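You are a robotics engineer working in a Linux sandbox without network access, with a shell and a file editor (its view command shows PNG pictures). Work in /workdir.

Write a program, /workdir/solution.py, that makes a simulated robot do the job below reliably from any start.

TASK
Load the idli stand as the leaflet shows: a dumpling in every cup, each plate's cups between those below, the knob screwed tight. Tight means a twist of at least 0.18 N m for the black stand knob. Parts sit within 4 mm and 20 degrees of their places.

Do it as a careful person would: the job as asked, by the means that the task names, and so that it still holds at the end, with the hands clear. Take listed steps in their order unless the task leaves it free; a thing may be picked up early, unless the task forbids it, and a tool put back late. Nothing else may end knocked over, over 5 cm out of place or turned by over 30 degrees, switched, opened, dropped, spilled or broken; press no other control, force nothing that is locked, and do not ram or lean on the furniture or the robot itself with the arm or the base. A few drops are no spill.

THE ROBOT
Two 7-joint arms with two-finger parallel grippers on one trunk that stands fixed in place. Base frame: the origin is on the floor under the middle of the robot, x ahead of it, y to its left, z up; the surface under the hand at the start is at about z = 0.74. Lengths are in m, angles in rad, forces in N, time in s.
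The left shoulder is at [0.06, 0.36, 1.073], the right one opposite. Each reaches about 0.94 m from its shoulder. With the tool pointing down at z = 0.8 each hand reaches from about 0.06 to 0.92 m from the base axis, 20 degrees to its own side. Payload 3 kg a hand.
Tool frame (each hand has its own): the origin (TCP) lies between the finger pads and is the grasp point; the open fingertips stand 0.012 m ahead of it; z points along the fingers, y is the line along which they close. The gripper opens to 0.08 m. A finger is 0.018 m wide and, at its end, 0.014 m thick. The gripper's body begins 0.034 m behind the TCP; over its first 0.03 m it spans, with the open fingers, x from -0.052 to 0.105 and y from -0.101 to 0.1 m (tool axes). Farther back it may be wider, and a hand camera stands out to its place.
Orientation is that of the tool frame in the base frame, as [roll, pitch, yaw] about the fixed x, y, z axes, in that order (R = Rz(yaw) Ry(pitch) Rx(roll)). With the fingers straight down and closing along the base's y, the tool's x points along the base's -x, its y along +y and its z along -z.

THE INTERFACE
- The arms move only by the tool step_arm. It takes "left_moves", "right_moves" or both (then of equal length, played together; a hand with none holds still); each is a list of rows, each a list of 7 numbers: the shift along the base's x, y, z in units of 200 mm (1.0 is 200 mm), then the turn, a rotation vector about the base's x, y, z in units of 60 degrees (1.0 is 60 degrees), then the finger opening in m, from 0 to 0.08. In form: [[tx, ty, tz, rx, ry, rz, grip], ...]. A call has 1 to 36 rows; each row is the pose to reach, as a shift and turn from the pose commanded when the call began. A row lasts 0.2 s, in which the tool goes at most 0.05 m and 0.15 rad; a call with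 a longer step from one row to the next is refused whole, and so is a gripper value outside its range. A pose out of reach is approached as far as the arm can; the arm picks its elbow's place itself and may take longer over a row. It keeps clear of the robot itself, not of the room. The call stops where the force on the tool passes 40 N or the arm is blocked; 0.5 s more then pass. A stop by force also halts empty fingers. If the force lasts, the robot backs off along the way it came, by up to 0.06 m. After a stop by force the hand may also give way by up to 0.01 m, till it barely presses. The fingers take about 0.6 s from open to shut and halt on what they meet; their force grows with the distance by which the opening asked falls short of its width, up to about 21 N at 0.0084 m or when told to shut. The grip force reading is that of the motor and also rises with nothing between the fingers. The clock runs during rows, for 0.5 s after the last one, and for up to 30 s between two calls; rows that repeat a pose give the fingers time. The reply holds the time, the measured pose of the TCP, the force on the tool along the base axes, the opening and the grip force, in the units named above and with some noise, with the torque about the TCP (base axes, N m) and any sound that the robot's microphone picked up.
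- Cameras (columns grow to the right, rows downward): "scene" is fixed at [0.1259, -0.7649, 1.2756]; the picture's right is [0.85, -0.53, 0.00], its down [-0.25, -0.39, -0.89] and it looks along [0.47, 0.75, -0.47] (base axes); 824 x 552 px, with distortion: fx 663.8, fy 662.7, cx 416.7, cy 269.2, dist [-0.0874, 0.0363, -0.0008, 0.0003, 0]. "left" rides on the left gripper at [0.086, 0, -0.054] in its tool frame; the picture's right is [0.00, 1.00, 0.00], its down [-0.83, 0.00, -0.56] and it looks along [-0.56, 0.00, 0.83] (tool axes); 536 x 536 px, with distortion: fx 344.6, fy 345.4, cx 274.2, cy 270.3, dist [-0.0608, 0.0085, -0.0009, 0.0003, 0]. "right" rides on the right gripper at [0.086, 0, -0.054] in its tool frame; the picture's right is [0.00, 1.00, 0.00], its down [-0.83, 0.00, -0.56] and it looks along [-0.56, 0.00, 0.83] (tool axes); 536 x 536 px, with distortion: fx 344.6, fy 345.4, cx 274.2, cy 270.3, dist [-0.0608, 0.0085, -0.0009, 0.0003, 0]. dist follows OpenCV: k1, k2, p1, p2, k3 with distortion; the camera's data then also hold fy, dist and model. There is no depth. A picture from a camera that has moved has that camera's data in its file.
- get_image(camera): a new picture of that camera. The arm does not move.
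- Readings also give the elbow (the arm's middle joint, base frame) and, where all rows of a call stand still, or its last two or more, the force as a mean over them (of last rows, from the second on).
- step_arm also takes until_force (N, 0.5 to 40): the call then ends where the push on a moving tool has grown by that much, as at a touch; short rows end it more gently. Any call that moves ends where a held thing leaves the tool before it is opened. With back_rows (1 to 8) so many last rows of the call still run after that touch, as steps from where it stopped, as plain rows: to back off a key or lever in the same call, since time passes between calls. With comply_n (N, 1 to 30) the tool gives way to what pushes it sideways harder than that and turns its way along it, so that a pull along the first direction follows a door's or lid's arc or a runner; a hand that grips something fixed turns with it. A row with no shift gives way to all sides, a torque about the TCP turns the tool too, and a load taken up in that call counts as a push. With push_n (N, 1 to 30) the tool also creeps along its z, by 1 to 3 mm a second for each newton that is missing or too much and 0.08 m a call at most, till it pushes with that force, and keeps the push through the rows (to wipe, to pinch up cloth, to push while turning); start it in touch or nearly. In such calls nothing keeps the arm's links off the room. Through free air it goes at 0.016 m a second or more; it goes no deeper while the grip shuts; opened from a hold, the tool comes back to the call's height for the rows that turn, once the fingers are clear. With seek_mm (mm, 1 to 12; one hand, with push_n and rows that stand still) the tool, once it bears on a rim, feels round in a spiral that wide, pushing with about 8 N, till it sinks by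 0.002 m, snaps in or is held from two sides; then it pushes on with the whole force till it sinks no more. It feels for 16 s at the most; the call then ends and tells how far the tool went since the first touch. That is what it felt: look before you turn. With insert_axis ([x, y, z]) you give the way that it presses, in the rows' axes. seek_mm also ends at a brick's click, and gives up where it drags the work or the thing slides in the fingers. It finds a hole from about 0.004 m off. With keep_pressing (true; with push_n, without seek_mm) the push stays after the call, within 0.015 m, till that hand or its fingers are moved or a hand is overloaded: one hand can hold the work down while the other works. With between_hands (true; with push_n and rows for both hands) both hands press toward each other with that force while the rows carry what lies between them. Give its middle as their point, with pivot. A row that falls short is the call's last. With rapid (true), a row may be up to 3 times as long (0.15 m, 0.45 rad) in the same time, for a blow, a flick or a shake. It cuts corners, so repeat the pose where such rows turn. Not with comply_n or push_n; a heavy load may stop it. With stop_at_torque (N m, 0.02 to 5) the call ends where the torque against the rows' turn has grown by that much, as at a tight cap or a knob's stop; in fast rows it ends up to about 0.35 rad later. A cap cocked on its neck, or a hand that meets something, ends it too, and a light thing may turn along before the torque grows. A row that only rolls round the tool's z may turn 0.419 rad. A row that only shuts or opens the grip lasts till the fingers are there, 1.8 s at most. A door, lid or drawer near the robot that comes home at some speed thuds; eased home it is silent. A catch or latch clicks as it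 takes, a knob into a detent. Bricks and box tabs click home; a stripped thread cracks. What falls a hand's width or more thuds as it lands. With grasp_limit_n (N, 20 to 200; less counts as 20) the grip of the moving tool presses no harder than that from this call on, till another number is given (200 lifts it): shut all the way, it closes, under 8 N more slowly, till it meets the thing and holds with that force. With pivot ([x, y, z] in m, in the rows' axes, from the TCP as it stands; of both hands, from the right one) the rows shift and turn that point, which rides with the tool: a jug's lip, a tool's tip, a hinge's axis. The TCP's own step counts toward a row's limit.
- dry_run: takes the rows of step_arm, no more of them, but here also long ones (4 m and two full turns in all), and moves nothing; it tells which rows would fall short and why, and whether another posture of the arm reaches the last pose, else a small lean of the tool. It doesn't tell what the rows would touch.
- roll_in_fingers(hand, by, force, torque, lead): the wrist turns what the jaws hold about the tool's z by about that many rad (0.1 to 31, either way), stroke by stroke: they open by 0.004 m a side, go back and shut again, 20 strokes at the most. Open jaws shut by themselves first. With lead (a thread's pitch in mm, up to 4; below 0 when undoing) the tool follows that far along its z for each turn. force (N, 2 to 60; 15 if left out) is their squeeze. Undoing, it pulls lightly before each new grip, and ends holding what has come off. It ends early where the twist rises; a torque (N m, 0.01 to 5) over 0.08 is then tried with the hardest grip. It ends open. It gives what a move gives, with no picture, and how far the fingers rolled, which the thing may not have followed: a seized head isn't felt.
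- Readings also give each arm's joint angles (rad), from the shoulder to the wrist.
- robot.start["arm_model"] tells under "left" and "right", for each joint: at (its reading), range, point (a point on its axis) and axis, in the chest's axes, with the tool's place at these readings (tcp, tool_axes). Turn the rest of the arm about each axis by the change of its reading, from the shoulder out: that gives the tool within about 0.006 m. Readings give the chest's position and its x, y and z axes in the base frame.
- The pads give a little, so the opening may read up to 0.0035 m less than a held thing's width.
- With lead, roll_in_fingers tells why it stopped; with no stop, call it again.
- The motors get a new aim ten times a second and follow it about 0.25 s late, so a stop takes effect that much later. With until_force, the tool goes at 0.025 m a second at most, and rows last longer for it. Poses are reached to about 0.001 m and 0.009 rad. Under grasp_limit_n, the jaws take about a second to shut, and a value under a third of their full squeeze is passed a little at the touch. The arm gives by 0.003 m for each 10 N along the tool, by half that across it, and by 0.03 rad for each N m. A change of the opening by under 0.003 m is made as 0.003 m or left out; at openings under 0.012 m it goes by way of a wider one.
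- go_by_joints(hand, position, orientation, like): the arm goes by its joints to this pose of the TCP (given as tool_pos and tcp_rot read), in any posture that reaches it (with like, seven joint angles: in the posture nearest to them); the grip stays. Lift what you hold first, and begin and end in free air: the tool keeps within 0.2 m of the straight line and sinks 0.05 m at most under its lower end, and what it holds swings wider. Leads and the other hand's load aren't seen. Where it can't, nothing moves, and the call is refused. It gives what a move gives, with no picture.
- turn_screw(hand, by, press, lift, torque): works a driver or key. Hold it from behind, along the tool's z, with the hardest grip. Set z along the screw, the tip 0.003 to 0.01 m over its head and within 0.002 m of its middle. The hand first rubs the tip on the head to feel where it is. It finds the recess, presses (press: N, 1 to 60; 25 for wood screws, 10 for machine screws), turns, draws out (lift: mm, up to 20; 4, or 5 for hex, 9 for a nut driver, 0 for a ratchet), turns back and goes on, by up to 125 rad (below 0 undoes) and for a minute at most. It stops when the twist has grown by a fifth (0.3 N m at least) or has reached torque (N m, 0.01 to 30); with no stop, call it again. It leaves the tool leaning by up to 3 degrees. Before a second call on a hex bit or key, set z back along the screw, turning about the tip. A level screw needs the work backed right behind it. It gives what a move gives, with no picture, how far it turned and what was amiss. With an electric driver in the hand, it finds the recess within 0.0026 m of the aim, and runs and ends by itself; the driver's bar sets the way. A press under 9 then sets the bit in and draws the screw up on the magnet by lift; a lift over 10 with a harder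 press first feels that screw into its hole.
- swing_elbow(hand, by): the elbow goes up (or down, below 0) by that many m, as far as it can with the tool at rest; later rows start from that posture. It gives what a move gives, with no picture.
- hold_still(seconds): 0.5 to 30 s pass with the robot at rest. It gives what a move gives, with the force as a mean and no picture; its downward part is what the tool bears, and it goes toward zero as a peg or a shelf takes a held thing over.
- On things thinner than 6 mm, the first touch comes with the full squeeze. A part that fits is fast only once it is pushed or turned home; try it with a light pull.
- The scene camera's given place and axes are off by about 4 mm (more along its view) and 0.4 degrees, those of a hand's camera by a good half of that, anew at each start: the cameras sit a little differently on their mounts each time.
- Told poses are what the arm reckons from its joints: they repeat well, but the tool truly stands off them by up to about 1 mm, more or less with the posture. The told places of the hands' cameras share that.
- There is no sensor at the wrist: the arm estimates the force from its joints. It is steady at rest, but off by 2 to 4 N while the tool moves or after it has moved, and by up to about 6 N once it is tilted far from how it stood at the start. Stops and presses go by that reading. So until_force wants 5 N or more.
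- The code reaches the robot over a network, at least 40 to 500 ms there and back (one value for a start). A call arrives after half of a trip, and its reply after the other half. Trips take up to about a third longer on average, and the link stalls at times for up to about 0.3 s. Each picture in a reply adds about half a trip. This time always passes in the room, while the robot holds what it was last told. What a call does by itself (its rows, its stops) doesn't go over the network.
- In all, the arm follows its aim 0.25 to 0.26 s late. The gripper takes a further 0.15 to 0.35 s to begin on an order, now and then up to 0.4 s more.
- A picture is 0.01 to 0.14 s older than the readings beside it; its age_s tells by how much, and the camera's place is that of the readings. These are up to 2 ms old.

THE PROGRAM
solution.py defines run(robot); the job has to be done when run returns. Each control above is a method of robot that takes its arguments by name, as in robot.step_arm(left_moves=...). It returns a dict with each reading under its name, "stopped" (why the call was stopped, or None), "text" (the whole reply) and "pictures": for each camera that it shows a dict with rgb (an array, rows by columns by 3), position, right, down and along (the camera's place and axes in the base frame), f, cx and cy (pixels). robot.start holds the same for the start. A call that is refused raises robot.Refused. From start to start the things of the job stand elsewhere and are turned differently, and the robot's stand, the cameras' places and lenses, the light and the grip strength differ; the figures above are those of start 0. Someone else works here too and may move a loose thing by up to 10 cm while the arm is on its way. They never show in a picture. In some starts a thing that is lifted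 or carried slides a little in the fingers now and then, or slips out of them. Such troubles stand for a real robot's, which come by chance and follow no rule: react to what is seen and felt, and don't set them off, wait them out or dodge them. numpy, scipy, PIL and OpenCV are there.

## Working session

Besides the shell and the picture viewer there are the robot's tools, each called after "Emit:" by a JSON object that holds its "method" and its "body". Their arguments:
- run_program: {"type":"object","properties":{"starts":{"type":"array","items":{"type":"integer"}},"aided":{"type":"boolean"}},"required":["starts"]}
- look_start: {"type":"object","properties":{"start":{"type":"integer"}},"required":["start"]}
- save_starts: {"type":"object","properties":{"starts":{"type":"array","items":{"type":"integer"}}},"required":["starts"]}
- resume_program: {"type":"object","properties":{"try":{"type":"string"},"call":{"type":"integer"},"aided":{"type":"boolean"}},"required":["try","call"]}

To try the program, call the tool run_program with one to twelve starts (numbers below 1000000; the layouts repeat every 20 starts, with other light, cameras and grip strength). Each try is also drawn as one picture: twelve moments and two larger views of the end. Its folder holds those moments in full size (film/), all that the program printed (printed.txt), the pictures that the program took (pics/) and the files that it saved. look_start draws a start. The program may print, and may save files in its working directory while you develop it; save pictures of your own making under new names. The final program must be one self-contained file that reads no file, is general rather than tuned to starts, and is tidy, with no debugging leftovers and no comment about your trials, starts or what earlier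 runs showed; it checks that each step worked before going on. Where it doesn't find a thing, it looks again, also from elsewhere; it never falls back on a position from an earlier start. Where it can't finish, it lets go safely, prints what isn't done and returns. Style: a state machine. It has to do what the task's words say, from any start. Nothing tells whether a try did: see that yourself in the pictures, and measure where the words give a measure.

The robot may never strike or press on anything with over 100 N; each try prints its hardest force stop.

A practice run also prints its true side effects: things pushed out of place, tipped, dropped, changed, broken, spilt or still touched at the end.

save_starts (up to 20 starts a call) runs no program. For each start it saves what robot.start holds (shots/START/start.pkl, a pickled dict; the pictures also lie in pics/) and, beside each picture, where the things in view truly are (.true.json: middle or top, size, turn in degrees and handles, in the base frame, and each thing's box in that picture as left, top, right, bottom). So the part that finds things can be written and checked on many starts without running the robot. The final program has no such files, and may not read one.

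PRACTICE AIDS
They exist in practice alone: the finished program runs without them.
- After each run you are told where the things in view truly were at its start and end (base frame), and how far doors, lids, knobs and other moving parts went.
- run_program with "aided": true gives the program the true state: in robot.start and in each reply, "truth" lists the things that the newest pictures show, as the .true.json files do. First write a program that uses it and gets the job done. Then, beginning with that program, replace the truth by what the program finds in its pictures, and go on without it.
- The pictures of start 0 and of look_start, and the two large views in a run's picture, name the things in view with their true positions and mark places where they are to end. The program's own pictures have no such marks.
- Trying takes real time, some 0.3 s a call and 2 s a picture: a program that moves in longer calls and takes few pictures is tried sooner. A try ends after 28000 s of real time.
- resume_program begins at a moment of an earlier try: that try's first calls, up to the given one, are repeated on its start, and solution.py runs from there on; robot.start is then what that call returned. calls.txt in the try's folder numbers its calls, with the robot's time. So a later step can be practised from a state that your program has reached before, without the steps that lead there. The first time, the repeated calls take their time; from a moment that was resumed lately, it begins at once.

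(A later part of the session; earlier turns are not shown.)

```bash
cd /workdir && grep -n "def grip" -A75 solution.py | head -150
```

```text
1296:    def grip(self):
1297-        """Takes the part and lifts it; a dumpling that sits too tight is tried again, wider and from another side."""
1298-        load, arm, kind = self.load, self.arm, self.load.kind
1299-        arm.move(at_height(load.grasp, load.grasp[2] + 0.028))
1300-        if kind is DUMPLINGS:
1301-            if not arm.wedge_onto(load.grasp, self.dumpling_grip, 9 if self.failures_at(load.source) else 8):
1302-                self.failed_grasps.append(load.grasp)
1303-                self.dumpling_grip = min(self.dumpling_grip + 0.0004, WIDEST_GRIP)
1304-                self.let_go()
1305-                return self.approach
1306-        elif arm.feel_down(load.grasp):
1307-            self.close_on(kind)
1308-        else:
1309-            raise Trouble(f"the fingers met something on the way down to the {kind.name}")
1310-        load.local = (load.source[:3] - arm.pos) @ arm.axes * (1, 0, 1)
1311-        self.scene.forget(kind, load.source)
1312-        arm.rise()
1313-        if is_propped(load.source):
1314-            arm.move(np.r_[arm.pose[:4], load.lean])
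1315-        return self.delivery()
1316-
1317-    def delivery(self):
1318-        """The state that deals with the held part."""
1319-        return {DUMPLINGS: self.fill_cup, TOPPLED: self.tip_spacer}.get(self.load.kind, self.sight)
1320-
1321-    def tip_spacer(self):
1322-        """Tips a spacer on a free spot, where it falls a quarter turn over, always the same way round.
1323-
1324-        One that the hand holds from straight above is only set down there, so that it can be gripped aslant.
1325-        """
1326-        load, arm, scene = self.load, self.arm, self.scene
1327-        spots = sorted(scene.free_spots(load.source), key=lambda spot: apart(spot, load.source))[:12]
1328-        balls, (turn, lean) = scene.obstacles(), (0.0, deg(-25)) if load.lean else (arm.sign * np.pi / 2, 0.0)
1329-        plans = [(grasp_of(TOPPLED, spot, yaw + turn, lean), grasp_of(TOPPLED, spot, yaw, TOPPLED.leans[0]))
1330-                 for spot in spots for yaw in arm.yaws()[::3]]
1331-        costs = [sum(arm.strain(pose, at_height(pose, arm.table + TRAVEL))
1332-                     + crowding(scene.clearance(arm, pose, TOPPLED.opening, balls)) for pose in plan) for plan in plans]
1333-        if not np.isfinite(min(costs, default=np.inf)):
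1334-            raise Trouble("there is no room to tip the spacer")
1335-        pose, next_grasp = plans[np.argmin(costs)]
1336-        self.tipping_yaw = next_grasp[3]
1337-        arm.travel(at_height(pose, pose[2] + 0.02))
1338-        arm.feel_down(pose)
1339-        self.let_go()
1340-        return self.survey
1341-
1342-    def fill_cup(self):
1343-        """Takes the dumpling down to just above the floor of a free cup."""
1344-        load, arm, scene = self.load, self.arm, self.scene
1345-        index, pose = self.cup_plan(np.flatnonzero(np.logical_not(scene.filled)), load.lean)
1346-        view = self.look_from(at_height(pose, arm.table + TRAVEL))
1347-        if not self.shows_dumpling(view):
1348-            self.dumpling_grip = NARROWEST_GRIP
1349-            raise Trouble("the dumpling is not in the fingers")
1350-        view.hide(view.rim_of(DUMPLING, load.pose()))
1351-        before = scene.cup(index)
1352-        if self.sight_stand(view) is None:
1353-            raise Trouble("the top plate is not seen")
1354-        if apart(scene.cup(index), before) > 0.004:
1355-            return self.fill_cup
1356-        pose[:2] = (scene.cup(index)[:3] - attitude(*pose[3:]) @ load.local)[:2]
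1357-        arm.move(at_height(pose, arm.pose[2]), at_height(pose, pose[2] + 0.02))
1358-        if not arm.feel_down(pose) and arm.pos[2] > pose[2] + 0.008:
1359-            raise Trouble("the hand met something over the cup")
1360-        self.centre_over(index)
1361-        scene.filled[index] = True
1362-        return self.release
1363-
1364-    def centre_over(self, index):
1365-        """Brings the held dumpling over the very middle of a cup, going by a picture of both from close by."""
1366-        load, arm, scene = self.load, self.arm, self.scene
1367-        view, along = arm.look(), heading(arm.pose[3])
1368-        foot = load.local + np.clip(dumpling_offset(view, load.pose()) @ along, -0.003, 0.003) * along @ arm.axes
1369-        view.hide(view.rim_of(DUMPLING, load.pose()))
1370-        if scene.refit_top(view):
1371-            for _ in range(3):
--
1486:    def grip_knob(self):
1487-        """Closes on the knob on the rod; gives the moment felt in a turn with the fingers still open."""
1488-        arm, point = self.arm, self.scene.cap()[:3] + 0.029 * UP
1489-        poses = [hand_pose(point, yaw, 0.0) for yaw in arm.yaws()]
1490-        start = min(poses, key=lambda pose: arm.strain(pose, pose - (0, 0, 0, TWIST_STEPS * TWIST_STEP, 0)))
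1491-        self.reach(start, KNOBS)
1492-        idle = [arm.twist() for _ in range(TWIST_STEPS)]
1493-        arm.move(start)
1494-        self.close_on(KNOBS)
1495-        return np.mean(idle)
1496-
1497-    def tighten(self):
1498-        """Turns the knob tight, pressing down so that the stand does not turn along."""
1499-        arm, twists = self.arm, []
1500-        idle = self.grip_knob()
1501-        push, lowest = TWIST_PUSH * min(arm.squeeze, 24), arm.pos[2] - 0.0045
1502-        arm.play([arm.pose] * 10, push_n=push)
1503-        while not is_tight(twists) and len(twists) < TWIST_STEPS and arm.pos[2] > lowest:
1504-            twists.append(arm.twist(push_n=push) - idle)
1505-        arm.move(at_height(arm.pose, arm.pose[2] + GIVE * push))
1506-        arm.loosen()
1507-        arm.aim = arm.pos, arm.axes
1508-        self.knob_tight = is_tight(twists)
1509-        if self.knob_tight:
1510-            return self.inspect
1511-        if np.mean(twists[-12:]) < 0.08:
1512-            arm.run_down(self.scene.cap()[2] + 0.0315)
1513-        raise Trouble("the knob is not tight yet")
1514-
1515-    def put_back(self):
1516-        """Sets the held part down where it came from."""
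1517-        arm, grasp = self.arm, self.load.grasp
1518-        arm.travel(at_height(grasp, grasp[2] + HOVER))
1519-        arm.feel_down(grasp)
1520-        self.let_go()
1521-        return self.survey
1522-
1523-    def holds(self):
1524-        """Whether a part is in the fingers."""
1525-        load, arm = self.load, self.arm
1526-        if load is None or load.local is None:
1527-            return False
1528-        arm.set_fingers(arm.opening, 2)
1529-        return self.shows_dumpling(arm.look()) if load.kind is DUMPLINGS else arm.gap > load.kind.width / 2
1530-
1531-    def recover(self):
1532-        """Gets clear, then tries again with a held part or else looks over the table anew."""
1533-        load, arm = self.load, self.arm
1534-        if load:
1535-            self.failed_grasps.append(load.grasp)
1536-        if self.holds():
1537-            self.use(arm)
1538-            load.tries += 1
1539-            return self.put_back if load.tries > 2 else self.delivery()
1540-        self.let_go()
1541-        return self.calibrate if self.uncalibrated else self.survey
1542-
1543-    def finish(self):
1544-        """Tells what is not done, sets down what is held and takes the hands away."""
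1545-        scene = self.scene
1546-        if self.wanted() or not self.knob_tight:
1547-            dumplings, spacers = 3 * max(scene.plates - 1, 0) + sum(scene.filled), min(scene.caps, PLATE_COUNT - 1)
1548-            print(f"Not done: the stand holds {scene.plates} of {PLATE_COUNT} plates, {dumplings} of "
1549-                  f"{3 * PLATE_COUNT} dumplings and {spacers} of {PLATE_COUNT - 1} spacers; "
1550-                  f"the knob is {'tight' if self.knob_tight else 'not tight'}.")
1551-        if self.holds():
1552-            self.put_back()
1553-        self.let_go()
1554-        self.arm.park()
1555-
1556-
1557-def run(robot):
1558-    Job(robot).run()
```

```bash
cd /workdir && grep -v -E "^[0-9]+ [0-9.]+ s (step_arm|get_image)$" runs/062_start79/calls.txt | cut -c1-200 | head -40; ls runs/062_start79/pics | grep png | tr '\n' ' '
```

```text
584 1132.5 s roll_in_fingers
585 1197.2 s roll_in_fingers
586 1265.9 s roll_in_fingers
588 1294.6 s roll_in_fingers
000_left.png 000_right.png 000_scene.png 003_left.png 006_left.png 008_left.png 011_left.png 013_left.png 016_left.png 021_right.png 024_right.png 026_right.png 029_right.png 031_right.png 034_right.png 038_right.png 040_right.png 043_right.png 045_right.png 049_left.png 051_left.png 054_left.png 056_left.png 059_left.png 065_right.png 073_right.png 085_right.png 090_right.png 107_right.png 110_right.png 116_right.png 120_right.png 134_right.png 151_right.png 154_right.png 161_right.png 164_right.png 182_right.png 185_right.png 190_right.png 196_left.png 204_left.png 215_left.png 220_right.png 227_right.png 238_right.png 241_right.png 256_right.png 260_right.png 268_right.png 272_left.png 287_left.png 290_left.png 296_left.png 315_left.png 317_left.png 333_left.png 336_left.png 341_left.png 345_right.png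 352_right.png 363_right.png 366_left.png 373_left.png 384_left.png 387_right.png 403_right.png 406_right.png 411_right.png 413_right.png 429_right.png 432_right.png 439_right.png 442_left.png 458_left.png 461_left.png 468_left.png 470_left.png 482_left.png 484_left.png 486_left.png 488_left.png 491_right.png 493_right.png 495_right.png 497_right.png 500_right.png 503_left.png 510_left.png 520_left.png 523_left.png 530_left.png 540_left.png 542_left.png 558_left.png 561_left.png 566_left.png 568_left.png 583_left.png 587_left.png 593_left.png 595_left.png 610_left.png 613_left.png 620_left.png 623_left.png 630_left.png 646_left.png 648_left.png 708_left.png 
```

View /workdir/runs/062_start79/film.png

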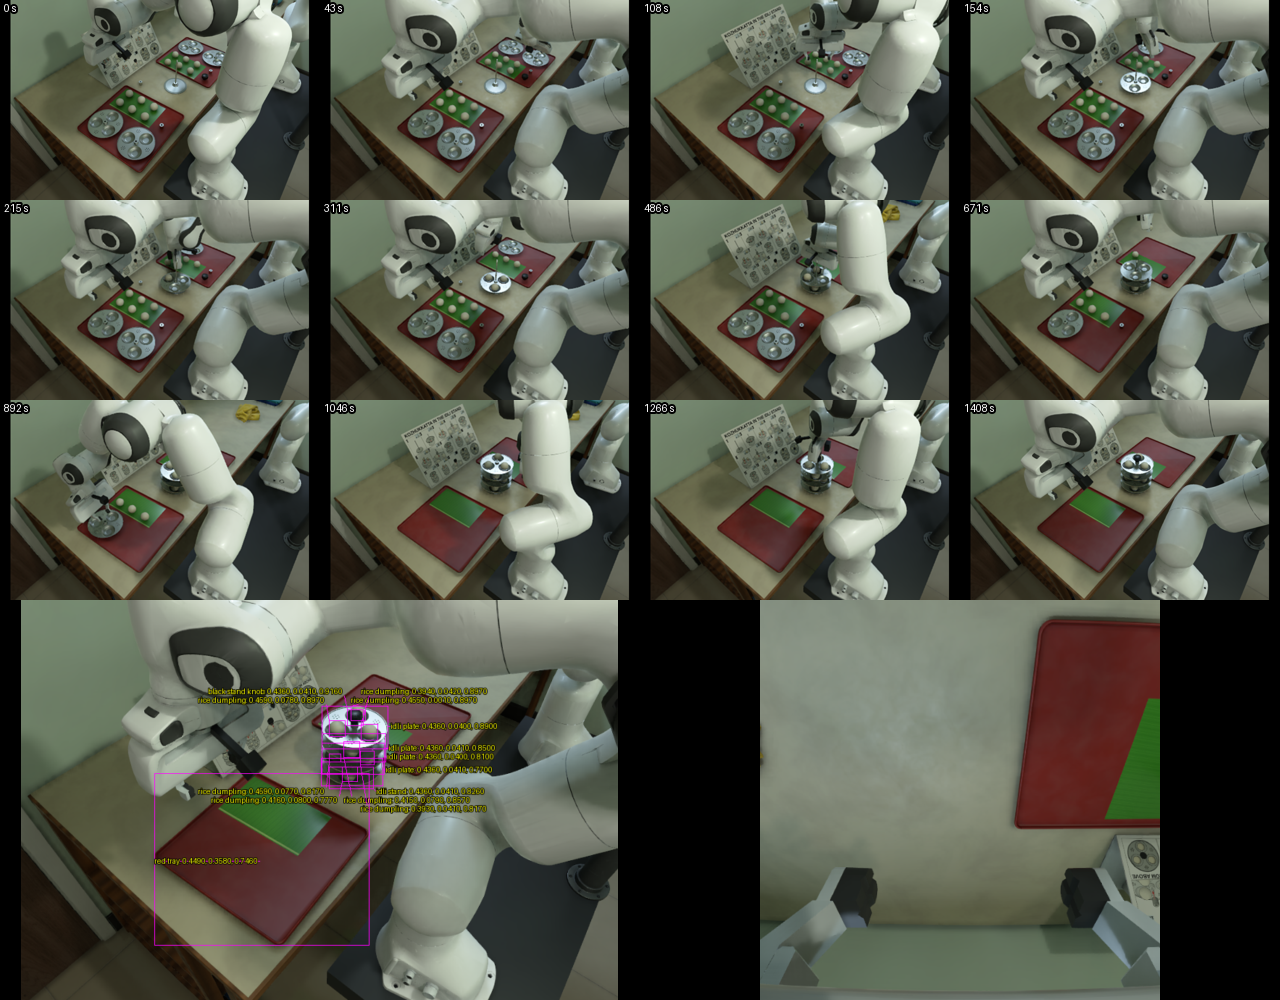

